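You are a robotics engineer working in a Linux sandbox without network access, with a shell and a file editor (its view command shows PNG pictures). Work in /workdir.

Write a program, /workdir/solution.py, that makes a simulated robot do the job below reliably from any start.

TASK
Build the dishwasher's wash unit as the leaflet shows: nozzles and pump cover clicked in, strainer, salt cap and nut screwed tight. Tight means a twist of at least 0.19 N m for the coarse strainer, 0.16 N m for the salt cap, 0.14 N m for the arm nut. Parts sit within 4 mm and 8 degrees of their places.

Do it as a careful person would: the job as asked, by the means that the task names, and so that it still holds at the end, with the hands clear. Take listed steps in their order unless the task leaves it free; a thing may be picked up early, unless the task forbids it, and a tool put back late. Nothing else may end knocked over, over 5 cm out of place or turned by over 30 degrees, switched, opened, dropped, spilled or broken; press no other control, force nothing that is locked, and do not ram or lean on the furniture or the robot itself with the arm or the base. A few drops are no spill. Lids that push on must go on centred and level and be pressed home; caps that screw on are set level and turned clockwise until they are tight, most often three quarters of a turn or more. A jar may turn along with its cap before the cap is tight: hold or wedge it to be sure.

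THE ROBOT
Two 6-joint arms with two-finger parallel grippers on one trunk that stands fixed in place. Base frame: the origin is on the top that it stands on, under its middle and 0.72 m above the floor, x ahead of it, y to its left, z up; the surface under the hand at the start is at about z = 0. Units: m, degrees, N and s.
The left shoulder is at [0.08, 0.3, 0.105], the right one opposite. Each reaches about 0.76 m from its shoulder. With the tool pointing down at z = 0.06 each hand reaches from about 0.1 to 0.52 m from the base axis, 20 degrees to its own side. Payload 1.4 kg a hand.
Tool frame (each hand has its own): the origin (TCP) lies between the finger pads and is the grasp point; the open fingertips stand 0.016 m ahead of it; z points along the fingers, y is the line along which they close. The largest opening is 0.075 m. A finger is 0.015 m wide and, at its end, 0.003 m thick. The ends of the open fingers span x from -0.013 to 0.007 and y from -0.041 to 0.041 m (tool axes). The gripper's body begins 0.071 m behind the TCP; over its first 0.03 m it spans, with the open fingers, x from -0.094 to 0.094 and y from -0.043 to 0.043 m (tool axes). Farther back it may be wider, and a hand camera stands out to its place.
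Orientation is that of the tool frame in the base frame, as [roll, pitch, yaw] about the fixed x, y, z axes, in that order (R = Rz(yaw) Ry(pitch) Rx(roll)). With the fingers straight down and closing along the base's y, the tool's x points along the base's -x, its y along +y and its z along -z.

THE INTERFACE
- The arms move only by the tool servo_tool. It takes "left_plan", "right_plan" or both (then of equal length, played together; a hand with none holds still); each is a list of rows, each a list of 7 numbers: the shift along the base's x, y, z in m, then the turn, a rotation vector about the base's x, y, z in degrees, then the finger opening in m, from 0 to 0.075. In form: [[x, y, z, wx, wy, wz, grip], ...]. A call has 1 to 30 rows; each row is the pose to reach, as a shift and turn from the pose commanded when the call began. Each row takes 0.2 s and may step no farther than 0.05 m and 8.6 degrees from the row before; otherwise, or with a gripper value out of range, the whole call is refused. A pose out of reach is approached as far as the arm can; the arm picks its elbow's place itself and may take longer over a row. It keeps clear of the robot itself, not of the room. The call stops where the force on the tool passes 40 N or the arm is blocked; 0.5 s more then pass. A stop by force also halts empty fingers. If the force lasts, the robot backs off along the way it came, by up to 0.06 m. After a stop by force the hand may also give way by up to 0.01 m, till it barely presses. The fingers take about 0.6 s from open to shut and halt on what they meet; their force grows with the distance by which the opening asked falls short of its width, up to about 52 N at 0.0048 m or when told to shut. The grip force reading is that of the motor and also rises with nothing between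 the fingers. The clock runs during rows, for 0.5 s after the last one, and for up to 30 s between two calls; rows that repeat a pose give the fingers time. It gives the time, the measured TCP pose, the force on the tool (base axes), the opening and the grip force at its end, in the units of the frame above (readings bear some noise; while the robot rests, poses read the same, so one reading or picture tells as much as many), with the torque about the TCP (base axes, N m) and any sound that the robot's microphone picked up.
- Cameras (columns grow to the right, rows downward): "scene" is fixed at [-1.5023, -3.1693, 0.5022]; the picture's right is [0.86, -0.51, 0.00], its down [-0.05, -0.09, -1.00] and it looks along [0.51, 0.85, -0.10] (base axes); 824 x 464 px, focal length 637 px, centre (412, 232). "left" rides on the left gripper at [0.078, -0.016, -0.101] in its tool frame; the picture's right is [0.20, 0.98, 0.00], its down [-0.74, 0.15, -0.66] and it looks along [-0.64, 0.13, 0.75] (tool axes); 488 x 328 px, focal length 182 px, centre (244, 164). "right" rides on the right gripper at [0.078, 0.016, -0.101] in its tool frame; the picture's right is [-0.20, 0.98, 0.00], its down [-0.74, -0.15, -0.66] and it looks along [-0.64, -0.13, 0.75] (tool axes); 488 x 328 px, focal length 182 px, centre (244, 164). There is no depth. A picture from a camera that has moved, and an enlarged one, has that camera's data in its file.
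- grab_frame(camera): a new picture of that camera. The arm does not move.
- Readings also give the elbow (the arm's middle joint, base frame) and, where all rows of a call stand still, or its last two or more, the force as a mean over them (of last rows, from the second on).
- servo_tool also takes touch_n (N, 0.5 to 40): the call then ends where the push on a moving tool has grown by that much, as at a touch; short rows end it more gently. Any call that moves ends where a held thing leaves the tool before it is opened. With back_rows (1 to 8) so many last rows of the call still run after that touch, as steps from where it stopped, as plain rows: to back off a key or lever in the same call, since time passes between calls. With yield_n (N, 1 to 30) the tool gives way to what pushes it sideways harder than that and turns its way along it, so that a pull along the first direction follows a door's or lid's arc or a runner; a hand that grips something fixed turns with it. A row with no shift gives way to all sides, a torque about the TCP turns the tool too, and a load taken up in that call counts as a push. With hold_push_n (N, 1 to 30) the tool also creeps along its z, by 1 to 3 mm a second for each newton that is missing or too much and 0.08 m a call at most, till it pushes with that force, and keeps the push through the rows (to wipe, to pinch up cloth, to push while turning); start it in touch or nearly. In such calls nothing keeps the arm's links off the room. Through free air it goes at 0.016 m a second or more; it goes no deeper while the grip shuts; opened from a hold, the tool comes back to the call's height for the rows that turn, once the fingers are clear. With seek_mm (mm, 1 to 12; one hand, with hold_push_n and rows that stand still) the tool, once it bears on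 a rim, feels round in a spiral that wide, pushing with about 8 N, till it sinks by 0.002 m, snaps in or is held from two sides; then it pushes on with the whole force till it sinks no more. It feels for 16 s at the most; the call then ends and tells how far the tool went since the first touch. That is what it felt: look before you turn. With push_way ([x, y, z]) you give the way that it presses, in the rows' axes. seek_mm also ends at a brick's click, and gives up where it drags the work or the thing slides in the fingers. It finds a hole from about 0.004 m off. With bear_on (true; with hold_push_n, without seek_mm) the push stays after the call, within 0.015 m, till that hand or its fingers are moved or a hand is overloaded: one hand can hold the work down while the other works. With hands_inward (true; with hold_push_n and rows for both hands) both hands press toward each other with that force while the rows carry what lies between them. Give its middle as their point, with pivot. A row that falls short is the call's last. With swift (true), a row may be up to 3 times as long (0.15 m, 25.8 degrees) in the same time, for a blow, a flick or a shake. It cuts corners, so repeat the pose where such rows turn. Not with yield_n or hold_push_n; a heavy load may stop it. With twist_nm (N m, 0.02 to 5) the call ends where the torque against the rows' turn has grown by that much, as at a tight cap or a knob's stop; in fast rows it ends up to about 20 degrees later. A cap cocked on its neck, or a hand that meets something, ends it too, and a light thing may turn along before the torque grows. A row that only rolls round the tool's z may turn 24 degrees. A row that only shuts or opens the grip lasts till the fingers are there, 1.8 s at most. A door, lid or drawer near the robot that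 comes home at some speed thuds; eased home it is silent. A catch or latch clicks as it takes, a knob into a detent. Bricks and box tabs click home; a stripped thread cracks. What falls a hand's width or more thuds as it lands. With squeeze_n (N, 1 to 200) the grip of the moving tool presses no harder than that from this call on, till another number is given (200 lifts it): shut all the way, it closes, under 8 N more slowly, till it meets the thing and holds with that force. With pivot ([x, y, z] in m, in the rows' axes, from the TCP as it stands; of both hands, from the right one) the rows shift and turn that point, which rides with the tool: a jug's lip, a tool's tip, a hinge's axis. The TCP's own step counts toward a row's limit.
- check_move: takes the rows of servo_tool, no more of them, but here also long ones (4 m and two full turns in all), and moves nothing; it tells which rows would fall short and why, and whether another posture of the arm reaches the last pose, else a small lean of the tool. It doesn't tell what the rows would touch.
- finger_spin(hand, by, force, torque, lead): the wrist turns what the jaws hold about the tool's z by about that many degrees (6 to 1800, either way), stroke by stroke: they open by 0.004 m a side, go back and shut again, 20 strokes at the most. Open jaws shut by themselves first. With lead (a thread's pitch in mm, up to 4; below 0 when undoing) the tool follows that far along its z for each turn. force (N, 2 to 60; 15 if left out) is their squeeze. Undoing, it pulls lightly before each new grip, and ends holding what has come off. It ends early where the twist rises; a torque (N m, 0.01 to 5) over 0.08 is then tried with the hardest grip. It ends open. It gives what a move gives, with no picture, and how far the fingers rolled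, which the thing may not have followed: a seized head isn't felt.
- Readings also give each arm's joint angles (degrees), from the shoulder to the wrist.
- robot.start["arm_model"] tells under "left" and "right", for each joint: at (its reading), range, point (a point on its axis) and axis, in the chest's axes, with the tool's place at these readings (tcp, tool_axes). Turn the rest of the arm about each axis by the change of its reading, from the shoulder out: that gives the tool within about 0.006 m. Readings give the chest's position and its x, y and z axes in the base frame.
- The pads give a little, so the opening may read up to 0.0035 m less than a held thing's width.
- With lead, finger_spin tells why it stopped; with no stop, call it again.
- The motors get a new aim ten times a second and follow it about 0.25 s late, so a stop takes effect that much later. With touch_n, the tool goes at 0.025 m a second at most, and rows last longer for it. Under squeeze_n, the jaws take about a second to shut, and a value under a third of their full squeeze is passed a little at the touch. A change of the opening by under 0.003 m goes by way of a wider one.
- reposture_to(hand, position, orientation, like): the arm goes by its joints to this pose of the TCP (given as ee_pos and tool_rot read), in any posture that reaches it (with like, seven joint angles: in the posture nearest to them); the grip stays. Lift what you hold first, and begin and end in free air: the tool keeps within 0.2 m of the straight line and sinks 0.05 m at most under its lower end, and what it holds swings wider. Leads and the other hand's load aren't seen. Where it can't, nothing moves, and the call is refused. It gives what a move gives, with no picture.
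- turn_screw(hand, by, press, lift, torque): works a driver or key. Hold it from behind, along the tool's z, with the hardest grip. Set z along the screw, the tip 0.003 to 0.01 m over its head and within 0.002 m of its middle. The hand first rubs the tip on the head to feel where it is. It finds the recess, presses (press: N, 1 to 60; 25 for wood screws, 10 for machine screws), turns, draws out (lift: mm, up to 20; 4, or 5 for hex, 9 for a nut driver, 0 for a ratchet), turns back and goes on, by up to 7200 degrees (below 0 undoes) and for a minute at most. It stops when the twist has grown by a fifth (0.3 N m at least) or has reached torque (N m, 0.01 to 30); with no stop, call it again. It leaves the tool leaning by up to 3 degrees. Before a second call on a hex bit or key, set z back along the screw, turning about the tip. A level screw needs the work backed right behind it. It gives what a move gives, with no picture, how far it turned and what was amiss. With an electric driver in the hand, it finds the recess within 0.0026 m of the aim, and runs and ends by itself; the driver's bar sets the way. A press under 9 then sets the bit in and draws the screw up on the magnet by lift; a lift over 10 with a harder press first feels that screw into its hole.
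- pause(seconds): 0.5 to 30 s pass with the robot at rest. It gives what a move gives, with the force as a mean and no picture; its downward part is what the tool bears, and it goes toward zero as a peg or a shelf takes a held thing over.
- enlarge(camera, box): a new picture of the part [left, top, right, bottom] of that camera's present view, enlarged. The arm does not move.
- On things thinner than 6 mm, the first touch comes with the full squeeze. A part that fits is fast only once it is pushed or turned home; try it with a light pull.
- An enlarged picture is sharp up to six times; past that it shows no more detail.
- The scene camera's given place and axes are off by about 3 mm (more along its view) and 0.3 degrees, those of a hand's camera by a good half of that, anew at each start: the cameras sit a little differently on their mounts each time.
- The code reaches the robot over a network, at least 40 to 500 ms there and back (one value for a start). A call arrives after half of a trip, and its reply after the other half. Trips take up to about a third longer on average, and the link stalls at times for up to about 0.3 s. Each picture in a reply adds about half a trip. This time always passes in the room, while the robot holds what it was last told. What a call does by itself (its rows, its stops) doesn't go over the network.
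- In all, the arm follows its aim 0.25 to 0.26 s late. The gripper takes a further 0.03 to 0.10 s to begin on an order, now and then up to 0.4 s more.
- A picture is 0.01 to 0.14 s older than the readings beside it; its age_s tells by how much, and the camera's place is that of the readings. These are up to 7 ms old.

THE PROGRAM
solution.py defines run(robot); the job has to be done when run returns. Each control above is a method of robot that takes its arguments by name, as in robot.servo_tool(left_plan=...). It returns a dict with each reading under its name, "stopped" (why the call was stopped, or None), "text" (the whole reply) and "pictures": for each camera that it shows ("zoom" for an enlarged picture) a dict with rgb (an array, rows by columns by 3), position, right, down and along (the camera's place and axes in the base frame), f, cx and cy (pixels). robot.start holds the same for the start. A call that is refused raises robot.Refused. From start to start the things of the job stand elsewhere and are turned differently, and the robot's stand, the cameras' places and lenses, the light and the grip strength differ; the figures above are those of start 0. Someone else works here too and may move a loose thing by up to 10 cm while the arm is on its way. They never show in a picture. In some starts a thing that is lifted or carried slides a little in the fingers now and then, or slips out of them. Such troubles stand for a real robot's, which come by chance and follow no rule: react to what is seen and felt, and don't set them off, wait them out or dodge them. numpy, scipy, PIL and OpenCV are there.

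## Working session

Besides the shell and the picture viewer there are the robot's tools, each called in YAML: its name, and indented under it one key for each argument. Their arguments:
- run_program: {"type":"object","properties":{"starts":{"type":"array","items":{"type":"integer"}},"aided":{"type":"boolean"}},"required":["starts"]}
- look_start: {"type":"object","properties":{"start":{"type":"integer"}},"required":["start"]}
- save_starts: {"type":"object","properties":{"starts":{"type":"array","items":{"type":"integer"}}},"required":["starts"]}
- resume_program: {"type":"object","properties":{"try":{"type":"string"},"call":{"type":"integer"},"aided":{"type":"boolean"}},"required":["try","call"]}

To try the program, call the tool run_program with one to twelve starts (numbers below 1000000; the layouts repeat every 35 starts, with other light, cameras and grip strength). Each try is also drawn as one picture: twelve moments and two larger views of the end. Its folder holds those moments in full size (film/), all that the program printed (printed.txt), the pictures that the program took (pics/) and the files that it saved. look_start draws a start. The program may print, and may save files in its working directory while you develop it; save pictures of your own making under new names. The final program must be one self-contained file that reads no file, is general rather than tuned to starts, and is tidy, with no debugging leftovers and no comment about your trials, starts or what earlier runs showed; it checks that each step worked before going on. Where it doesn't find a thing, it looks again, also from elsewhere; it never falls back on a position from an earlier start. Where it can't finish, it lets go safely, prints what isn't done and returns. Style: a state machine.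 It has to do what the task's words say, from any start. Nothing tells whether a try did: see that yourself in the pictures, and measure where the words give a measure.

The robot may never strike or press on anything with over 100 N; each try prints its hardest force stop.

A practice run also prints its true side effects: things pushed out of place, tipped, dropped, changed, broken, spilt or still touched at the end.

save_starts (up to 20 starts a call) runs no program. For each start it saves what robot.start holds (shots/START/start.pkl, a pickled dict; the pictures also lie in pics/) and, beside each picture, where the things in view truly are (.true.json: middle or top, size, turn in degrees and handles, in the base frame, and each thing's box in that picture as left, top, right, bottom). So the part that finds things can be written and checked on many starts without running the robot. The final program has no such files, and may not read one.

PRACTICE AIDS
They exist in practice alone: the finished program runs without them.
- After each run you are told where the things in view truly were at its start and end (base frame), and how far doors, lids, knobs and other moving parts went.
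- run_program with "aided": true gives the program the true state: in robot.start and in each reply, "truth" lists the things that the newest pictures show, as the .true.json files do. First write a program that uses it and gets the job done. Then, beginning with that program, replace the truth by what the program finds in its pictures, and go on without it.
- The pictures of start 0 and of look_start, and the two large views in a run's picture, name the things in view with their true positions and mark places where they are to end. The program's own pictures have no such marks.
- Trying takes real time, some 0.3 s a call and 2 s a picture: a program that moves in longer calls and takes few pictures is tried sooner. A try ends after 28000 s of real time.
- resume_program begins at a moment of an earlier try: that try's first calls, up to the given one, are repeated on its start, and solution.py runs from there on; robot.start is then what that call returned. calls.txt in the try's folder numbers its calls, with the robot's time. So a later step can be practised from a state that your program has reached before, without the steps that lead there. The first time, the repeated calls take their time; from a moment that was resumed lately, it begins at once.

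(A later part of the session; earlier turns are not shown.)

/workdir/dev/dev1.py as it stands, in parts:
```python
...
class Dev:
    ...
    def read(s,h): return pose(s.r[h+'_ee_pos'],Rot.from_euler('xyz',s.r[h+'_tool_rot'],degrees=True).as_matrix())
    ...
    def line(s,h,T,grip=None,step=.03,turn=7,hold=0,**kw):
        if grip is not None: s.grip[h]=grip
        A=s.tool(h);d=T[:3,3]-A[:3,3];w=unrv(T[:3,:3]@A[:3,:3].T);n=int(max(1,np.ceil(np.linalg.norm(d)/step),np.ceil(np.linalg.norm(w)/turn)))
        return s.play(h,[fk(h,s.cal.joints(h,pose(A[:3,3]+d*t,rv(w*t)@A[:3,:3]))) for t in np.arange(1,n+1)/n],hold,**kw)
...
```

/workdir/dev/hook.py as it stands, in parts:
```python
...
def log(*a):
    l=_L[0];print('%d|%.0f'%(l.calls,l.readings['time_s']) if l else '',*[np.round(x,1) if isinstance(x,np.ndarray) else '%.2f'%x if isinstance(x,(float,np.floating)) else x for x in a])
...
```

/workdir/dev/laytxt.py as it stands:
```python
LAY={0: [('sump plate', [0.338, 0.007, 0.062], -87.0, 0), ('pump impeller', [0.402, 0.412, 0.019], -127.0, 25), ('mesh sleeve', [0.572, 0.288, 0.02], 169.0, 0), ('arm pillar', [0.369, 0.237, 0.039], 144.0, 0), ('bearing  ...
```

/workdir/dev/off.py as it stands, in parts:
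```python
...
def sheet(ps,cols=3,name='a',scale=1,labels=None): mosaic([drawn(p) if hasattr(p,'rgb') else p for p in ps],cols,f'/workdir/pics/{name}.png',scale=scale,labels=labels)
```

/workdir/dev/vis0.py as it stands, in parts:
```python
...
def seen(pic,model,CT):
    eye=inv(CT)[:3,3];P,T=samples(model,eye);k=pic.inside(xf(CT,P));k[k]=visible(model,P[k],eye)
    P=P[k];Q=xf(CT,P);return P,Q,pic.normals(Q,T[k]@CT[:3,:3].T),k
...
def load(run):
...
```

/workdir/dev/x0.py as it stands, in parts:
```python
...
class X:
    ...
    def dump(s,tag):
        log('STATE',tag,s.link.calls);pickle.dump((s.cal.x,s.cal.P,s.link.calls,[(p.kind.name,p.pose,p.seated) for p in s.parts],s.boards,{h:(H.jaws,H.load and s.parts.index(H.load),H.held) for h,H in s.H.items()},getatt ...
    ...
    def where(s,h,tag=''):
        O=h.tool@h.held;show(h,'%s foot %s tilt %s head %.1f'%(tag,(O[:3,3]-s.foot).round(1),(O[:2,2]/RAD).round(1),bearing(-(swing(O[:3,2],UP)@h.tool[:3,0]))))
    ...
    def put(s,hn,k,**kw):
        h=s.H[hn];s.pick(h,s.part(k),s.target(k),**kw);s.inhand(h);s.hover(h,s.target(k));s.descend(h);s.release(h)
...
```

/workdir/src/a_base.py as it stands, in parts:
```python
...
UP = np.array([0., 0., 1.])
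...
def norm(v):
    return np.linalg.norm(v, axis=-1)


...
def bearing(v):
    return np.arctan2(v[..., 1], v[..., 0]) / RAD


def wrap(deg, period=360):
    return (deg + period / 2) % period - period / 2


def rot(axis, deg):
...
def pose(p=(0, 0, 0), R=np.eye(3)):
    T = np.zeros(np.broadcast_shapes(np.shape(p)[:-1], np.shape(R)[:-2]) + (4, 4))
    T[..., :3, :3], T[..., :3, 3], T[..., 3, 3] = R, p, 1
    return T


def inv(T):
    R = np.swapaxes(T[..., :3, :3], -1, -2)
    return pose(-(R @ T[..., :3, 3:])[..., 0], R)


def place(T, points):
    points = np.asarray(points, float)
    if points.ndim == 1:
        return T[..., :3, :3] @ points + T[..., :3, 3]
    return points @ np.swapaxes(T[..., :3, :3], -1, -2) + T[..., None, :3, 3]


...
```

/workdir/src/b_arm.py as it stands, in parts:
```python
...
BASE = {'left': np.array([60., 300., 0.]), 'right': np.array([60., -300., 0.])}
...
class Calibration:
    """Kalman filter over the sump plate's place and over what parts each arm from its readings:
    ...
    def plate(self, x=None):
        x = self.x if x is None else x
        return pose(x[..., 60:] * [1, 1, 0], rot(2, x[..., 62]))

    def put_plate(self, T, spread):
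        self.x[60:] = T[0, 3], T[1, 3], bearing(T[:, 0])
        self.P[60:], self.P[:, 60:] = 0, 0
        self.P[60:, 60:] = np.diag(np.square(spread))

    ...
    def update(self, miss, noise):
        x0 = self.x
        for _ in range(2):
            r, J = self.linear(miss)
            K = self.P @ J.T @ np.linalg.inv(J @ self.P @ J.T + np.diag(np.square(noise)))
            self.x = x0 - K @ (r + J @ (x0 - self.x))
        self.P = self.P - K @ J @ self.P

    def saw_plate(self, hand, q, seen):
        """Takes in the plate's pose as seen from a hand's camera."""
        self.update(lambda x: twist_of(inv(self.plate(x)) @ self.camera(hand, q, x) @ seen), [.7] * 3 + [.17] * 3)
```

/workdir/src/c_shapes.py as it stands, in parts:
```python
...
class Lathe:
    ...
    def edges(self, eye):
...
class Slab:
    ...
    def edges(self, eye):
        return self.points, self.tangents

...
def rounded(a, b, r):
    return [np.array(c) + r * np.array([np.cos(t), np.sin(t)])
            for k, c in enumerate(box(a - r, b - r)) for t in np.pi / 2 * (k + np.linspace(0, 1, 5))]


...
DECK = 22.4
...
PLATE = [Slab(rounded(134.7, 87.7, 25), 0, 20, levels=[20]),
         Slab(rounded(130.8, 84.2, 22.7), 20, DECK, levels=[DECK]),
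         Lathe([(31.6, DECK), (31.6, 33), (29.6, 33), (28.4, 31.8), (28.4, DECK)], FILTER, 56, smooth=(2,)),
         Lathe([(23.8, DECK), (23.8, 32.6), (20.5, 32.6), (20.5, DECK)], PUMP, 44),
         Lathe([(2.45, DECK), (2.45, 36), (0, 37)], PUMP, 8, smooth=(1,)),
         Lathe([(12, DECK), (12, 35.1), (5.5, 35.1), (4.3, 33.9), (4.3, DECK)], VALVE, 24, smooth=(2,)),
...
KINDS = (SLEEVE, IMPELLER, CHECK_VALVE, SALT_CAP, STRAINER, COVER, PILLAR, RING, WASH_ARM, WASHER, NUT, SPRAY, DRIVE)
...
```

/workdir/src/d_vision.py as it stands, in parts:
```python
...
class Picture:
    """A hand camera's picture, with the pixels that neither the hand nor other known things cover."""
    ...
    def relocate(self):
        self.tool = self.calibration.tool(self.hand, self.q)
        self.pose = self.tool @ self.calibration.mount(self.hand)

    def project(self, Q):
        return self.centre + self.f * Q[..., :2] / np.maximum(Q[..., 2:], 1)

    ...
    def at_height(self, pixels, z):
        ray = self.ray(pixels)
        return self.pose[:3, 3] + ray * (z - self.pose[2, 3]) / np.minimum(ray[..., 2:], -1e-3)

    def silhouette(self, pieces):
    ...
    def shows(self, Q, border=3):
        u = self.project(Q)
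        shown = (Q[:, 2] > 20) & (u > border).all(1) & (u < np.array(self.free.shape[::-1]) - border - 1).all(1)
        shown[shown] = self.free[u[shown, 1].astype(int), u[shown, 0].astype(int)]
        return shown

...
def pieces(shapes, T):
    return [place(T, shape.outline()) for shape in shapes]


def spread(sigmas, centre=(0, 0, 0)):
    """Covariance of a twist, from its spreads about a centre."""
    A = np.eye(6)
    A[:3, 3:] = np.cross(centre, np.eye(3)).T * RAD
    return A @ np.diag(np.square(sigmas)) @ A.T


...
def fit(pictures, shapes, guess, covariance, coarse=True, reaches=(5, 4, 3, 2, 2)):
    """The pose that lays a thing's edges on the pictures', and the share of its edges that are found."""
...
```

resume_program:
  try: "030_start11"
  call: 392
  aided: true

```text
start 11: the program ran to its end; ended at 763 s after 30 calls; force stops 0; side effects: none; picture: runs/031_start11/film.png
truly, at the start (base frame, m): sump plate middle [0.28, -0.041, 0.062], turned -91.0 degrees; check valve middle [0.311, 0.364, 0.023], turned 161.0 degrees; mesh sleeve middle [0.242, 0.323, 0.028], turned 152.0 degrees; arm pillar middle [0.532, 0.266, 0.031], turned 56.0 degrees; bearing ring middle [0.35, -0.29, 0.02], turned -90.0 degrees; wash arm middle [0.445, -0.03, 0.019], turned -90.0 degrees; thrust washer middle [0.35, -0.38, 0.018], turned -90.0 degrees; pump cover middle [0.125, 0.079, 0.017], turned 41.0 degrees; coarse strainer middle [0.433, 0.364, 0.038], turned -177.0 degrees; salt cap middle [0.381, 0.281, 0.019], turned 147.0 degrees; arm nut middle [0.138, -0.386, 0.011], turned 88.0 degrees; drive nozzle middle [0.467, -0.295, 0.011], turned 9.0 degrees; spray nozzle middle [0.321, -0.481, 0.011], turned -30.0 degrees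; spray nozzle middle [0.516, -0.341, 0.011], turned -54.0 degrees; sump board middle [0.339, 0.276, 0.012], turned -88.0 degrees; nozzle board middle [0.33, -0.335, 0.01], turned -90.0 degrees
truly, at the end (base frame, m): sump plate middle [0.28, -0.04, 0.062], turned -91.0 degrees; check valve middle [0.327, -0.116, 0.039], turned 141.0 degrees; mesh sleeve middle [0.242, 0.042, 0.042], turned 140.0 degrees; arm pillar middle [0.279, -0.04, 0.053], turned -15.0 degrees; wash arm middle [0.28, -0.04, 0.099], turned -92.0 degrees; thrust washer middle [0.28, -0.04, 0.108], turned 65.0 degrees; pump cover middle [0.329, 0.034, 0.039], turned 143.0 degrees; coarse strainer middle [0.241, 0.042, 0.054], turned 7.0 degrees; salt cap middle [0.238, -0.122, 0.036], turned 62.0 degrees; arm nut middle [0.28, -0.04, 0.121], turned 107.0 degrees; spray nozzle middle [0.159, -0.049, 0.011], turned 43.0 degrees; spray nozzle middle [0.149, -0.152, 0.011], turned 19.0 degrees; drive nozzle middle [0.263, -0.2, 0.011], turned -89.0 degrees; sump board middle [0.339, 0.276, 0.012], turned -88.0 degrees; nozzle board middle [0.33, -0.335, 0.01], turned -90.0 degrees; arm rest middle [0.445, -0.03, 0.006], turned -90.0 degrees
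  0.1] T [-0.01, 0.01, 0.04] o 32.7 60.60
398|711 stroke 136 [277.8 -40.  130.7] F [-0.2 -0.7  0.8] T [0.28, -0.11, -0.01] o 32.7 60.00
398|711 ([280.0, -40.0, 122.0], -167.0, 0, 398) ([280.0, -40.0, 99.0], -128.0, 0, 398)
402|720 grip [278.6 -42.7 129.6] F [ 0.2 -0.2 -0.1] T [0.0, 0.04, 0.02] o 32.9 59.40
403|724  # servo_tool stopped in row 13 (right hand): the torque grew by the amount asked; the commanded pose is now the measured one 
403|724 stroke 221 [276.6 -42.  129. ] F [ 0.  -0.7  0.7] T [-0.01, -0.04, 0.04] o 32.9 60.00
403|724 ([280.0, -40.0, 121.0], 107.0, 0, 403) ([280.0, -40.0, 99.0], -128.0, 0, 403)
404|726 more [276.9 -42.2 129. ] F [1.2 0.6 0.7] T [-0.13, 0.04, 0.56] o 32.9 60.30
404|726 ([280.0, -40.0, 121.0], 107.0, 0, 404) ([280.0, -40.0, 99.0], -128.0, 0, 404)
405|727 more [276.9 -42.3 129. ] F [ 2.3 -0.   0.9] T [0.12, 0.2, 0.95] o 33.0 59.90
405|727 ([280.0, -40.0, 121.0], 107.0, 0, 405) ([280.0, -40.0, 99.0], -128.0, 0, 405)
406|729 more [277.3 -41.4 129. ] F [2.1 0.4 1.3] T [0.1, 0.18, 0.81] o 32.9 59.40
406|729 ([280.0, -40.0, 121.0], 107.0, 0, 406) ([280.0, -40.0, 99.0], -128.0, 0, 406)
407|730 more [277.5 -41.1 128.9] F [ 1.1 -0.9  0.2] T [0.08, 0.12, 0.77] o 32.6 58.90
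407|730 ([280.0, -40.0, 121.0], 107.0, 0, 407) ([280.0, -40.0, 99.0], -128.0, 0, 407)
408|732 more [278.6 -41.  128.8] F [ 1.8 -0.8  0.3] T [0.13, 0.15, 0.86] o 32.5 59.20
408|732 ([280.0, -40.0, 121.0], 107.0, 0, 408) ([280.0, -40.0, 99.0], -128.0, 0, 408)
409|733  [278.4 -40.7 128.7] F [-1.8 -1.8  0.7] T [0.04, -0.14, 0.11] o 32.5 59.00
412|735 ([280.0, -40.0, 121.0], 107.0, 0, 412) ([280.0, -40.0, 99.0], -128.0, 0, 412)
412|735 STATE nut 412
412|735 travel right cost 2.4 top 164
415|742 arm [ 215.2 -118.2  111.9] F [-0.1 -0.   0. ] T [0.0, -0.02, 0.02] o 39.3 16.10
416|744 turned [ 229.9 -128.3  111.8] F [-0.4 -0.3  0.2] T [-0.03, 0.01, -0.03] o 39.3 15.80
416|744 ([280.0, -40.0, 121.0], 107.0, 0, 416) ([279.0, -40.0, 99.0], -119.0, 0, 416)
417|746 turned [ 245.6 -135.6  111.9] F [-0.8 -0.8  0.1] T [-0.03, -0.01, -0.02] o 39.3 15.70
417|746 ([280.0, -40.0, 121.0], 107.0, 0, 417) ([279.0, -40.0, 99.0], -110.0, 0, 417)
418|749 turned [ 275.1 -141.1  111.9] F [-0.2 -0.4 -0. ] T [-0.07, 0.02, -0.04] o 39.3 16.30
418|749 ([280.0, -40.0, 121.0], 107.0, 0, 418) ([279.0, -40.0, 99.0], -92.0, 0, 418)
421|751 ([280.0, -40.0, 121.0], 107.0, 0, 421) ([280.0, -40.0, 99.0], -92.0, 0, 421)
422|763 ([280.0, -40.0, 121.0], 107.0, 0, 422) ([280.0, -40.0, 99.0], -92.0, 0, 422)
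```

```bash
cd /workdir
cat dev/e3.py; grep -n "def load" -A14 dev/vis0.py; grep -n "def calibrate" -B16 -A22 dev/dev1.py | cut -c1-220; grep -n "def cyl" -A4 dev/lib0.py; python - <<'E'
import pickle
L=pickle.load(open('runs/009_start3/log.pkl','rb'))
for k,r in L[:60]:
    if k in('pic','zoom'): p=list(r['pictures'].values())[0];print(k,list(r['pictures']),p['rgb'].shape,round(p['f']),[round(x,2) for x in p['position']],len(r.get('truth',[])),end=' | ')
r=[r for k,r in L if k=='pic'][0];print(r.keys(),r['truth'][0])
E
```

```text
VIEWS={'left':[(12,0.25,0.25,22),(12,0.17,0.175,4),(-30,0.17,0.175,4),(-80,0.16,0.175,4),(-70,0.2,0.25,22),(-25,0.25,0.25,22)],
'right':[(30,0.25,0.25,22),(65,0.17,0.175,4),(15,0.17,0.175,4),(-30,0.17,0.175,4),(-80,0.16,0.175,4),(-15,0.25,0.25,22)]}
def run(robot):
    d=Dev(robot)
    cmd={h:d.pose(h) for h in BASE}
    for k in range(6):
        tg={h:cyl(h,*VIEWS[h][k]) for h in BASE}
        n=max(len(jpath(h,cmd[h],tg[h])) for h in BASE)
        plans={h+'_plan':[[*map(float,p-cmd[h][0]),*map(float,unrv(R@cmd[h][1].T)),0.075] for p,R in jpath(h,cmd[h],tg[h],n)] for h in BASE}
        d.note(robot.servo_tool(**plans),'servo');cmd=tg
        ex=[l for l in d.r['text'].split('\n') if not l.startswith(('left_','right_','chest','time_s','left joints allow','right joints allow'))]
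        if ex or d.r['stopped']: print(k,ex)
        for h in BASE: d.pic(h)
    d.save()
157:def load(run):
158-    import pickle,glob
159-    L=pickle.load(open(glob.glob(f'runs/{run}')[0]+'/log.pkl','rb'));out=[];last=None
160-    for k,r in L:
161-        if k not in('pic','zoom'):
162-            if 'left_ee_pos' in r: last=r
163-            continue
164-        p=Pic(list(r['pictures'].values())[0]);p.truth=r.get('truth');p.read=last
165-        p.hand=min(('left','right'),key=lambda h:np.linalg.norm(last[h+'_ee_pos']-p.T[:3,3]));h=p.hand
166-        p.tool=pose(last[h+'_ee_pos'],Rot.from_euler('xyz',last[h+'_tool_rot'],degrees=True).as_matrix());p.gap=last[h+'_opening']
167-        p.q=np.array(last[h+'_joint angles'])[[0,1,3,4,5,6]]
168-        out.append(p)
169-    return out
70-        ray=MOUNT[h][:3,:3]@unit(np.array([pix[0]-244,pix[1]-164,182.]));best=None
71-        for yaw in yaws:
72-            for tilt in np.arange(-30,80,2.):
73-                R=aim(h,P,tilt)[:3,:3];R=rot(2,yaw)@R;d=R@ray;T=pose(P-dist*d-R@MOUNT[h][:3,3],R)
74-                if slack(s.cal.joints(h,T))>3 and T[2,3]>.09:
75-                    c=abs(np.degrees(np.arcsin(-d[2]))-elev)
76-                    if best is None or c<best[0]: best=c,T
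77-        return best and best[1]
78-    def thing(s,name): return s.known[name]
79-    def layout(s):
80-        c=s.thing('sump plate')['centre'];T=min(LAY.values(),key=lambda T:np.linalg.norm(np.array(T[0][1])-c))
81-        return [dict(name=n,centre=np.array(c),yaw=y,tilt=t) for n,c,y,t in T]
82-    def save(s):
83-        for p in s.pics:
84-            p.__dict__.pop('fl',None)
85-        pickle.dump([{k:v for k,v in p.__dict__.items() if k not in('im',)} for p in s.pics],open('pics.pkl','wb'))
86:    def calibrate(s,n=4,hands=HANDS):
87-        t=s.thing('sump plate');s.cal.set_plate(*t['centre'][:2],t['yaw'],(.0004,.0004,.4));P=np.array(t['centre'])*[1,1,.3]
88-        for h in HANDS: s.jgo(h,cyl(h,0,0.25,0.25,22))
89-        for h in hands:
90-            sg=1 if h=='left' else -1
91-            for dist,elev,yaw,pix in [(.36,50,0,(244,80)),(.30,70,0,(244,70)),(.31,65,35,(244,70)),(.31,65,-35,(244,70)),(.36,50,40*sg,(200,80))][:n]:
92-                T=s.look_pose(h,P,dist,elev,yaws=(yaw,),pix=pix)
93-                if T is not None and T[2,3]>.16: s.jgo(h,T,hold=1);s.see_plate(h)
94-            s.jgo(h,cyl(h,0,0.25,0.25,22))
72:def cyl(h,az,r,z,tilt,yaw=0):
73-    s=1 if h=='left' else -1
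74-    a=az*s
75-    p=BASE[h]*[1,1,0]+[r*np.cos(np.radians(a)),r*np.sin(np.radians(a)),z]
76-    return p,orient(h,p,tilt,yaw*s)
pic ['left'] (328, 488, 3) 182 [np.float64(0.2), np.float64(0.31), np.float64(0.31)] 16 | pic ['right'] (328, 488, 3) 182 [np.float64(0.19), np.float64(-0.36), np.float64(0.31)] 16 | pic ['left'] (328, 488, 3) 182 [np.float64(0.15), np.float64(0.3), np.float64(0.27)] 16 | pic ['right'] (328, 488, 3) 182 [np.float64(0.11), np.float64(-0.37), np.float64(0.27)] 16 | pic ['left'] (328, 488, 3) 182 [np.float64(0.13), np.float64(0.24), np.float64(0.27)] 16 | pic ['right'] (328, 488, 3) 182 [np.float64(0.15), np.float64(-0.31), np.float64(0.27)] 16 | pic ['left'] (328, 488, 3) 182 [np.float64(0.06), np.float64(0.22), np.float64(0.27)] 16 | pic ['right'] (328, 488, 3) 182 [np.float64(0.13), np.float64(-0.24), np.float64(0.27)] 16 | pic ['left'] (328, 488, 3) 182 [np.float64(0.08), np.float64(0.21), np.float64(0.31)] 16 | pic ['right'] (328, 488, 3) 182 [np.float64(0.06), np.float64(-0.22), np.float64(0.27)] 16 | pic ['left'] (328, 488, 3) 182 [np.float64(0.18), np.float64(0.23), np.float64(0.31)] 16 | pic ['right'] (328, 488, 3) 182 [np.float64(0.19), np.float64(-0.25), np.float64(0.31)] 16 | dict_keys(['stopped', 'text', 'taken', 'truth', 'pictures']) {'name': 'sump plate', 'centre': [0.34, 0.17, 0.062], 'size': [0.27, 0.176, 0.123], 'yaw': -90.0, 'tilt': 0, 'foot_top_z': [0.0, 0.123]}
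```

```bash
cd /workdir; cat >> dev/off.py <<'E'
LAYS=pickle.load(open('/workdir/dev/layouts.pkl','rb'))
exec(open('/workdir/dev/laytxt.py').read())
def old(n,cal):
    L=pickle.load(open(glob.glob(f'/workdir/runs/0[01][901]_start{n}')[0]+'/log.pkl','rb'))
    return [Picture(list(r['pictures'].values())[0],list(r['pictures'])[0],75,cal) for k,r in L if k=='pic']
E
cat > dev/t.py <<'E'
exec(open('dev/off.py').read())
cal=Calibration();ps=[old(n,cal)[i] for n,i in[(1,10),(4,11),(7,2),(9,5),(16,5),(19,7),(22,4),(26,3),(31,11),(33,6),(28,0),(24,5)]]
sheet(ps,3)
E
python dev/t.py
```

```text
(no output)
```

View /workdir/pics/a.png

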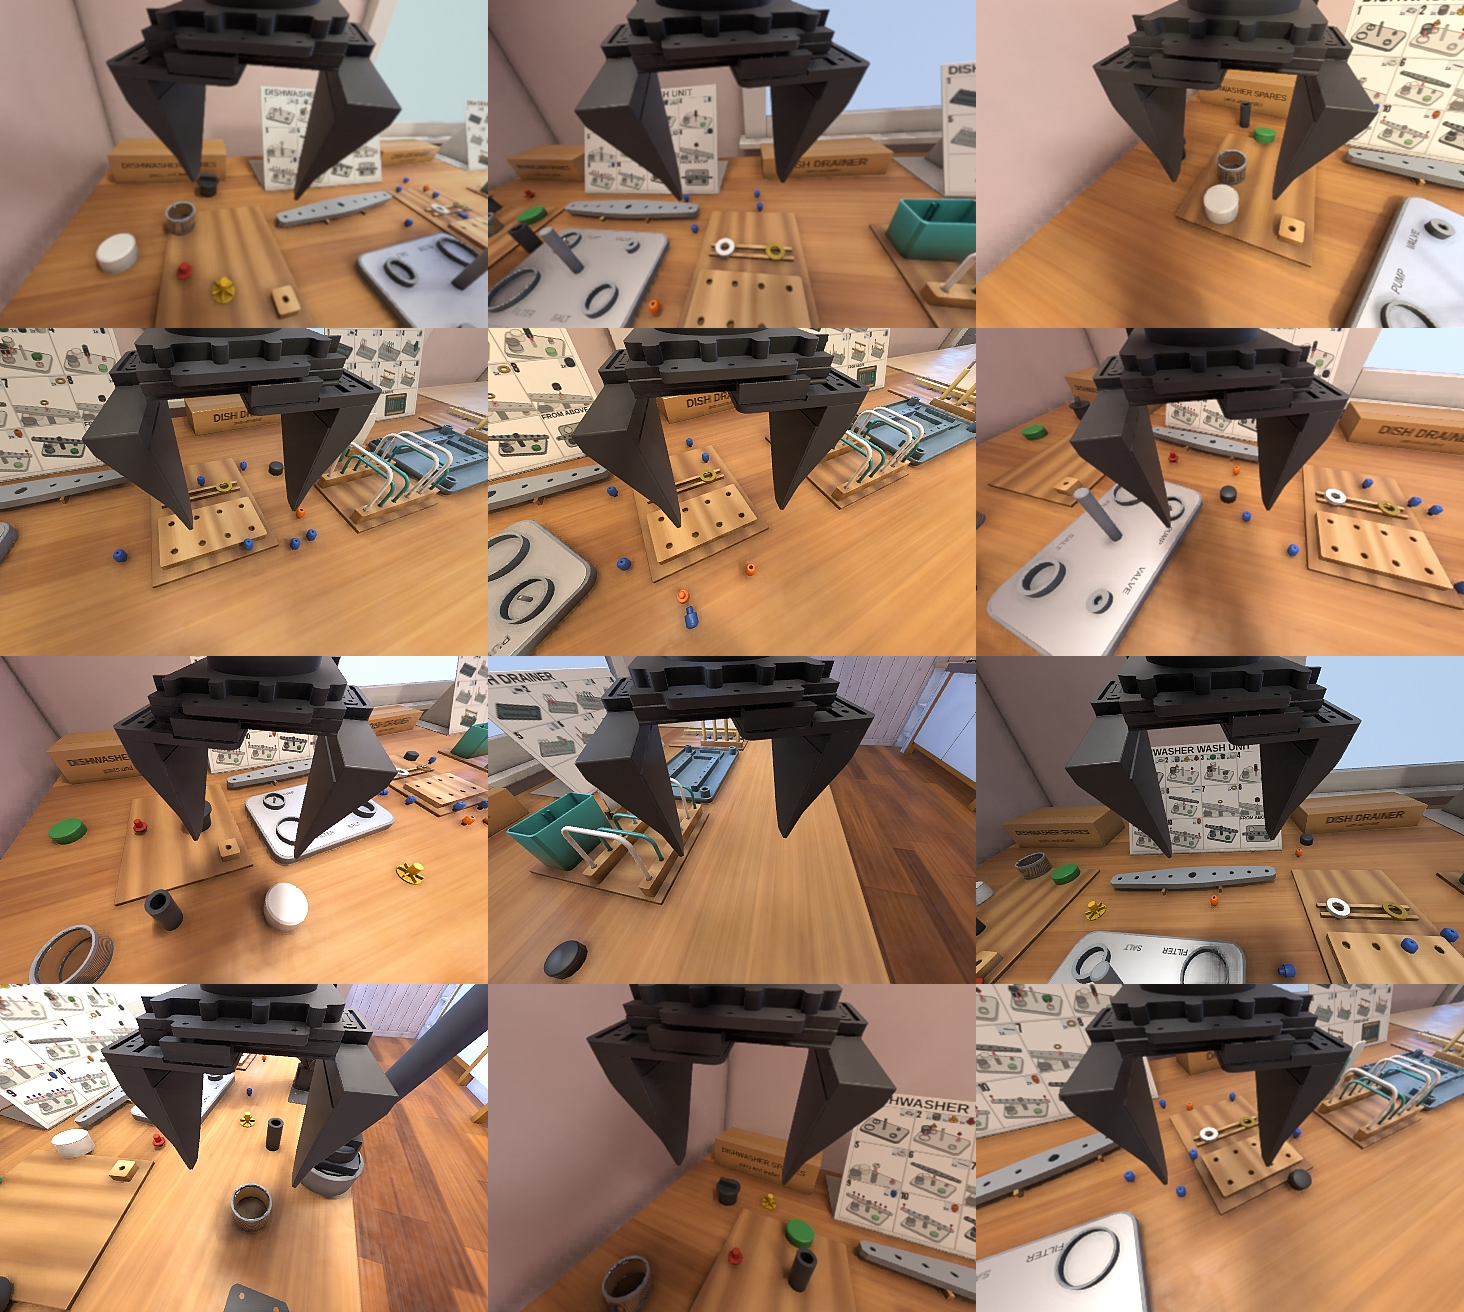

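```bash
cd /workdir; cat > src/g_find.py <<'E'
# ---------------------------------------------------------------- finding things

CELL = 4.
MAP = np.stack(np.meshgrid(np.arange(-60, 720, CELL), np.arange(-820, 820, CELL), [0.], indexing='ij'), -1)[:, :, 0]


def in_reach(points):
    return (points[..., 0] > -40) & (np.minimum(*(norm((points - base)[..., :2]) for base in BASE.values())) < 660)


def shades(picture):
    """Per pixel: redness, blueness and brightness, as logarithms."""
    r, g, b = np.moveaxis(np.log(picture.smooth + 8), 2, 0)
    return np.dstack([r - g, b - g, (r + g + b) / 3])


def table_shade(picture):
    """The shade of the wooden table in a whole picture."""
    pixels = np.argwhere(picture.free[::3, ::3]) * 3
    pixels = pixels[in_reach(picture.at_height(pixels[:, ::-1], 0))]
    values = shades(picture)[tuple(pixels.T)]
    warm = values[values[:, 0] - values[:, 1] > .45]
    return np.median(warm, 0) if len(warm) > 100 else np.array([.4, -.5, 4.7])


def from_above(picture, image, z):
    """An image of a picture's, laid on the map at a height; zero where the map is not seen."""
    Q = place(inv(picture.pose), MAP + z * UP)
    u = np.where(Q[..., 2:] > 20, picture.project(Q), -9).astype(np.float32)
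    return cv2.remap((image * picture.free).astype(np.float32), u, None, cv2.INTER_LINEAR)


def stencil(corners, yaw, size):
    corners = np.array(corners) @ rot(2, yaw)[:2, :2].T / CELL + size // 2
    image = np.zeros((size, size), np.uint8)
    return cv2.fillPoly(image, [np.round(corners[:, ::-1] * 16).astype(np.int32)], 1, 8, 4).astype(np.float32)


def grey_patch(pictures, corners, z):
    """Where a flat grey thing of this outline best stands out from the wood: its pose and how well."""
    grey = 0
    for picture in pictures:
        shade = shades(picture) - table_shade(picture)
        grey = grey + from_above(picture, np.where(shade[..., 1] - shade[..., 0] > .45, 1, -1), z)
    grey, options = np.clip(grey, -1, 1), []
    for yaw in np.arange(0, 180, 4):
        inside = stencil(corners, yaw, 111)
        rim = cv2.dilate(inside, np.ones((13, 13))) - inside
        score = cv2.filter2D(grey, -1, inside / inside.sum() - rim / rim.sum(), borderType=cv2.BORDER_CONSTANT)
        score *= in_reach(MAP)
        options.append((pose(MAP.reshape(-1, 3)[score.argmax()], rot(2, yaw)), score.max() / 2))
    return max(options, key=lambda option: option[1])


def find_plate(picture):
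    """The sump plate in one picture, however far off the camera's pose is."""
    T, _ = grey_patch([picture], rounded(135, 88, 25), DECK)
    fits = []
    for half_turn in 0, 180:
        found, _ = fit([picture], PLATE, T @ pose(R=rot(2, half_turn)), spread((7, 7, 12, 3, 3, 3)))
        fits.append(fit([picture], PLATE, found, spread((3, 3, 5, 1.5, 1.5, 1))))
    return max(fits, key=lambda found: found[1])
E
cat > dev/t.py <<'E'
exec(open('dev/off.py').read());import time
t0=time.time()
for n in range(int(sys.argv[1]),35,2):
    cal=Calibration();ps=old(n,cal);tr=LAY[n][0];o=[]
    for i in(2,4,5,7,10,11):
        p=ps[i];G,s=grey_patch([p],rounded(135,88,25),DECK)
        T,q=find_plate(p) if s>.3 else (G,0)
        o.append('%.2f %.2f %3.0f %4.0f'%(s,q,norm(T[:2,3]-np.array(tr[1][:2])*1e3),wrap(bearing(T[:,0])-tr[2])))
    print('%2d'%n,' | '.join(o))
print(time.time()-t0)
E
export OMP_NUM_THREADS=1 OPENBLAS_NUM_THREADS=1; (python dev/t.py 0 > /tmp/o0 &  python dev/t.py 1 >/tmp/o1; wait); cat /tmp/o0 /tmp/o1
```

```text
 0 0.41 0.10 659  -96 | 0.60 0.75   7   -2 | 0.49 0.44 282  -81 | 0.58 0.81   9    0 | 0.78 0.80   9   -1 | 0.63 0.83   8    0
 2 0.41 0.42 330  133 | 0.68 0.91  14    2 | 0.43 0.42 386  -10 | 0.56 0.87  21    1 | 0.47 0.50 782  -82 | 0.46 0.41 376  160
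 4 0.49 0.78  24    3 | 0.58 0.80  12    3 | 0.40 0.42 292  100 | 0.48 0.68  18   -4 | 0.72 0.80  23    2 | 0.67 0.78  25   -4
 6 0.50 0.10 626  -16 | 0.80 0.82  10    2 | 0.36 0.42 686  -19 | 0.60 0.83   8    1 | 0.53 0.45 377 -112 | 0.47 0.47 404   68
 8 0.43 0.39 366  -19 | 0.55 0.85   8   -3 | 0.47 0.42 371    3 | 0.60 0.85  17   -0 | 0.55 0.46 429   74 | 0.51 0.52 377  171
10 0.51 0.85   8    0 | 0.70 0.83   8    0 | 0.45 0.43 694   -1 | 0.51 0.36 709  -15 | 0.47 0.76  10    1 | 0.49 0.26 691  143
12 0.44 0.39 360  -88 | 0.53 0.80  10   -0 | 0.40 0.30  66  179 | 0.68 0.78  14    1 | 0.53 0.47 372   92 | 0.48 0.42 265  178
14 0.67 0.83  12    0 | 0.74 0.83  13   -0 | 0.49 0.42 907 -173 | 0.46 0.76  13   -1 | 0.55 0.78  14   -1 | 0.45 0.84  17   -1
16 0.47 0.36 299 -138 | 0.59 0.77  18    0 | 0.31 0.49  62  -89 | 0.53 0.82  22   -0 | 0.54 0.76  23   -1 | 0.57 0.86  23    0
18 0.43 0.45 296    9 | 0.61 0.80  19    1 | 0.37 0.40 394   40 | 0.69 0.74  15   -0 | 0.43 0.46 384 -156 | 0.45 0.50 432 -161
20 0.41 0.07 687   86 | 0.49 0.81  14    2 | 0.52 0.95   5   -2 | 0.70 0.85   4   -2 | 0.64 0.83   7    2 | 0.52 0.84   5   -2
22 0.41 0.42 242   78 | 0.56 0.83   2    1 | 0.45 0.48 265  -82 | 0.55 0.87   5   -1 | 0.84 0.83   4    1 | 0.63 0.89   3   -1
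24 0.36 0.05 702  104 | 0.65 0.87   9   -0 | 0.32 0.79  13   -0 | 0.77 0.78  21   -1 | 0.51 0.86  17    0 | 0.44 0.44 461   -3
26 0.51 0.83   5   -0 | 0.64 0.82  10   -0 | 0.43 0.52 857  177 | 0.47 0.49 185   -4 | 0.85 0.83  12   -0 | 0.45 0.50 302  -53
28 0.41 0.44 272  -97 | 0.59 0.78   9    0 | 0.41 0.50 283  -73 | 0.60 0.84  11   -2 | 0.78 0.80  11   -0 | 0.61 0.87   1   -2
30 0.41 0.07 660  -77 | 0.57 0.80   4    2 | 0.40 0.79  15    0 | 0.69 0.77  17    0 | 0.66 0.86   7    2 | 0.46 0.44 333 -167
32 0.47 0.38 260   65 | 0.53 0.52 683 -153 | 0.45 0.95   1   -1 | 0.61 0.85   6   -1 | 0.74 0.81  11   -0 | 0.60 0.86   4   -1
34 0.42 0.08 736    4 | 0.52 0.46  40 -179 | 0.40 0.47 372 -155 | 0.63 0.87  15   -0 | 0.46 0.47 459 -178 | 0.49 0.56 439 -173
287.1956446170807
 1 0.37 0.07 756  -92 | 0.63 0.77   2   -0 | 0.44 0.80  14    2 | 0.78 0.76   9    2 | 0.52 0.81   4    0 | 0.42 0.43 363   -7
 3 0.57 0.82  15   -2 | 0.60 0.80  13   -2 | 0.46 0.44 668  -99 | 0.46 0.36 685 -113 | 0.60 0.85   7   -3 | 0.54 0.90  15   -1
 5 0.41 0.44 328  -93 | 0.54 0.87  18    1 | 0.45 0.83  14    0 | 0.71 0.80  12    0 | 0.53 0.89  23    1 | 0.45 0.43 274    9
 7 0.43 0.39 330    3 | 0.74 0.74  12    1 | 0.49 0.48 367   38 | 0.55 0.80  11    0 | 0.52 0.85  18    0 | 0.49 0.40 345   30
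 9 0.41 0.09 615    2 | 0.70 0.73   8   -2 | 0.31 0.47 336 -100 | 0.51 0.47  28  -97 | 0.59 0.81   5   -1 | 0.58 0.36 112 -100
11 0.40 0.10 716   91 | 0.64 0.82   5    0 | 0.36 0.43 285  107 | 0.66 0.84  11   -2 | 0.68 0.82  11    1 | 0.51 0.50 368   87
13 0.40 0.09 713   86 | 0.52 0.78  35   -7 | 0.52 0.93  15    1 | 0.65 0.83  12    1 | 0.69 0.83  16   -6 | 0.53 0.81  15    1
15 0.37 0.43 404 -127 | 0.60 0.80   9    1 | 0.51 0.21  83   -5 | 0.80 0.79  13   -3 | 0.55 0.85   8    1 | 0.46 0.83  20   -3
17 0.51 0.09 644  -94 | 0.67 0.71  18   -2 | 0.40 0.39 280   94 | 0.56 0.72  13    2 | 0.66 0.75  14   -2 | 0.47 0.37 283  179
19 0.42 0.47 380  179 | 0.56 0.86   4   -1 | 0.38 0.35 363 -160 | 0.66 0.87  13    2 | 0.45 0.13 725   10 | 0.47 0.52 472   99
21 0.39 0.43 338  105 | 0.51 0.34  42  -83 | 0.49 0.47 300   12 | 0.71 0.83  11   -0 | 0.56 0.32 111  -84 | 0.53 0.80  14   -1
23 0.59 0.84  10   -3 | 0.73 0.83   6   -3 | 0.58 0.38 871    3 | 0.54 0.72  19    2 | 0.57 0.88   3   -2 | 0.51 0.33 855 -175
25 0.51 0.11 671   11 | 0.65 0.94   5   -1 | 0.40 0.39 408   18 | 0.56 0.80  20    4 | 0.49 0.55 406   95 | 0.47 0.43 367  -70
27 0.40 0.11 682   58 | 0.67 0.75   5    3 | 0.40 0.44 350   66 | 0.69 0.80  21    1 | 0.59 0.83   6    3 | 0.50 0.45 353  -84
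29 0.41 0.24 680 -100 | 0.49 0.78  33   -5 | 0.52 0.36  29  177 | 0.61 0.82  10   -2 | 0.61 0.82  28   -5 | 0.57 0.81   4   -3
31 0.38 0.07 680  -89 | 0.58 0.84  10   -2 | 0.37 0.43 372 -170 | 0.77 0.86  12    3 | 0.53 0.86  11   -1 | 0.53 0.51 394 -174
33 0.37 0.09 723   94 | 0.45 0.08 774  103 | 0.52 0.30  68    4 | 0.65 0.80   6    3 | 0.77 0.88  21    4 | 0.59 0.83  12    2
275.86331033706665
```

```bash
cd /workdir
cat > dev/t.py <<'E'
exec(open('dev/off.py').read());import time
out={}
for n in range(int(sys.argv[1]),35,2):
    cal=Calibration();ps=old(n,cal);tr=LAY[n][0];cal.put_plate(pose(np.array(tr[1])*1e3,rot(2,tr[2])),(.4,.4,.4));used=0
    for i in(5,10,7,11,4,2,8,9):
        p=ps[i];p.relocate();P=cal.plate()
        if len(p.edges(PLATE,P)[0])<250: continue
        T,q=fit([p],PLATE,P,cal.spread(p.hand,p.q)*1.5+spread((1,1,1,.3,.3,.3)));T,q=fit([p],PLATE,T,spread((3,3,4,1,1,1)))
        if q>.68: cal.saw_plate(p.hand,p.q,inv(p.pose)@T);used+=1
    out[n]=cal.x,cal.P;print(used,end=' ')
pickle.dump(out,open('dev/oldcal%s.pkl'%sys.argv[1],'wb'))
E
export OMP_NUM_THREADS=1 OPENBLAS_NUM_THREADS=1; time (python dev/t.py 0 > /tmp/o0 &  python dev/t.py 1 >/tmp/o1; wait); cat /tmp/o0 /tmp/o1; echo
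cat >> dev/off.py <<'E'
KN={k.name:k for k in KINDS}
def oldcal(n):
    cal=Calibration();cal.x,cal.P=pickle.load(open('/workdir/dev/oldcal%d.pkl'%(n%2),'rb'))[n];return cal
E
cat > dev/t.py <<'E'
exec(open('dev/off.py').read())
S={};W=[]
for n in range(35):
    cal=oldcal(n)
    for p in old(n,cal):
        ref=table_shade(p);W.append(ref);sh=shades(p)-ref
        for name,c,yaw,tilt in LAY[n]:
            if name not in KN or tilt>5: continue
            k=KN[name];G=pose(np.array(c)*1e3-k.middle,rot(2,yaw));Q=place(inv(p.pose),np.array([c])*1e3)
            if norm(Q[0])>380 or not p.shows(Q,25)[0] or len(S.get(name,[]))>=4+2*n: continue
            T,q=fit([p],k.shapes,G,spread((4,4,2,1,1,1)),reaches=(2,2))
            if q<.55: continue
            m=cv2.erode(p.silhouette(pieces(k.shapes,T)),np.ones((2,2)))>0;m&=p.free
            if m.sum()>20: S.setdefault(name,[]).append(sh[m])
        S.setdefault('wood',[]).append(sh[p.free&in_reach(p.at_height(np.moveaxis(np.indices(p.free.shape)[::-1],0,-1),0))&(abs(sh[...,1]-sh[...,0])<.45)][::200])
print(np.percentile(W,[2,50,98],axis=0))
pickle.dump(S,open('/tmp/S.pkl','wb'))
im=np.full((900,900,3),255,np.uint8);col=dict(zip(S,[(0,0,0)]*99));col.update({'wood':(150,110,60),'mesh sleeve':(170,170,170),'pump impeller':(230,210,0),'check valve':(220,0,0),'salt cap':(0,160,0),'coarse strainer':(0,0,0),'pump cover':(255,150,255),'arm pillar':(60,0,90),'bearing ring':(0,220,220),'wash arm':(100,140,140),'thrust washer':(110,130,0),'arm nut':(0,60,60),'spray nozzle':(0,0,255),'drive nozzle':(255,120,0)})
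for k,v in S.items():
    a=np.vstack(v);print('%-16s'%k,len(v),*[np.percentile(a[:,i],[10,50,90]) for i in range(3)])
    for x in a[np.random.permutation(len(a))[:1500]]: cv2.circle(im,(int(450+x[0]*280),int(550-x[1]*280)),1,col[k][::-1],-1)
cv2.line(im,(450,0),(450,900),(0,0,0));cv2.line(im,(0,550),(900,550),(0,0,0));cv2.imwrite('pics/a.png',im)
E
time python dev/t.py
```

```text
7 6 7 6 5 6 6 6 7 5 7 7 6 7 6 6 7 5 6 6 7 6 6 6 7 7 7 6 6 5 4 5 7 7 6 
[[ 0.26 -0.54  4.53]
 [ 0.35 -0.43  4.8 ]
 [ 0.44 -0.34  5.1 ]]
wood             420 [-0.07 -0.    0.05] [-0.07  0.    0.1 ] [-0.33  0.    0.21]
thrust washer    46 [-0.19 -0.11  0.03] [-0.44 -0.27 -0.02] [-0.81 -0.09  0.12]
arm pillar       60 [-0.33 -0.15 -0.02] [0.12 0.31 0.45] [-1.53 -0.94 -0.39]
pump cover       36 [-0.36 -0.3  -0.14] [0.26 0.38 0.41] [-0.06  0.57  0.79]
spray nozzle     72 [-0.66 -0.47 -0.14] [0.51 0.82 0.91] [-0.81 -0.43 -0.1 ]
bearing ring     68 [-0.33 -0.28 -0.15] [0.21 0.34 0.38] [-0.45  0.43  0.67]
check valve      52 [0.33 0.61 0.86] [0.01 0.15 0.24] [-1.02 -0.5  -0.18]
drive nozzle     64 [0.16 0.34 0.47] [-0.81 -0.35 -0.04] [-0.83 -0.43 -0.03]
pump impeller    37 [-0.14 -0.06  0.03] [-1.29 -0.69 -0.31] [-0.82 -0.3   0.14]
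salt cap         28 [-0.95 -0.85 -0.46] [-0.26 -0.11 -0.02] [-0.8  -0.17  0.08]
coarse strainer  38 [-0.35 -0.3  -0.07] [0.2  0.41 0.45] [-1.24 -0.71 -0.24]
mesh sleeve      27 [-0.28 -0.08  0.04] [-0.01  0.18  0.41] [-1.04 -0.49  0.1 ]
arm nut          26 [-0.34 -0.26  0.01] [0.08 0.37 0.46] [-1.35 -0.55 -0.26]
wash arm         1 [-0.35 -0.34 -0.24] [0.32 0.38 0.4 ] [-0.25  0.24  0.31]
real	1m5.070s
user	1m59.646s
sys	0m2.787s

real	1m38.262s
user	1m38.983s
sys	0m3.837s
```

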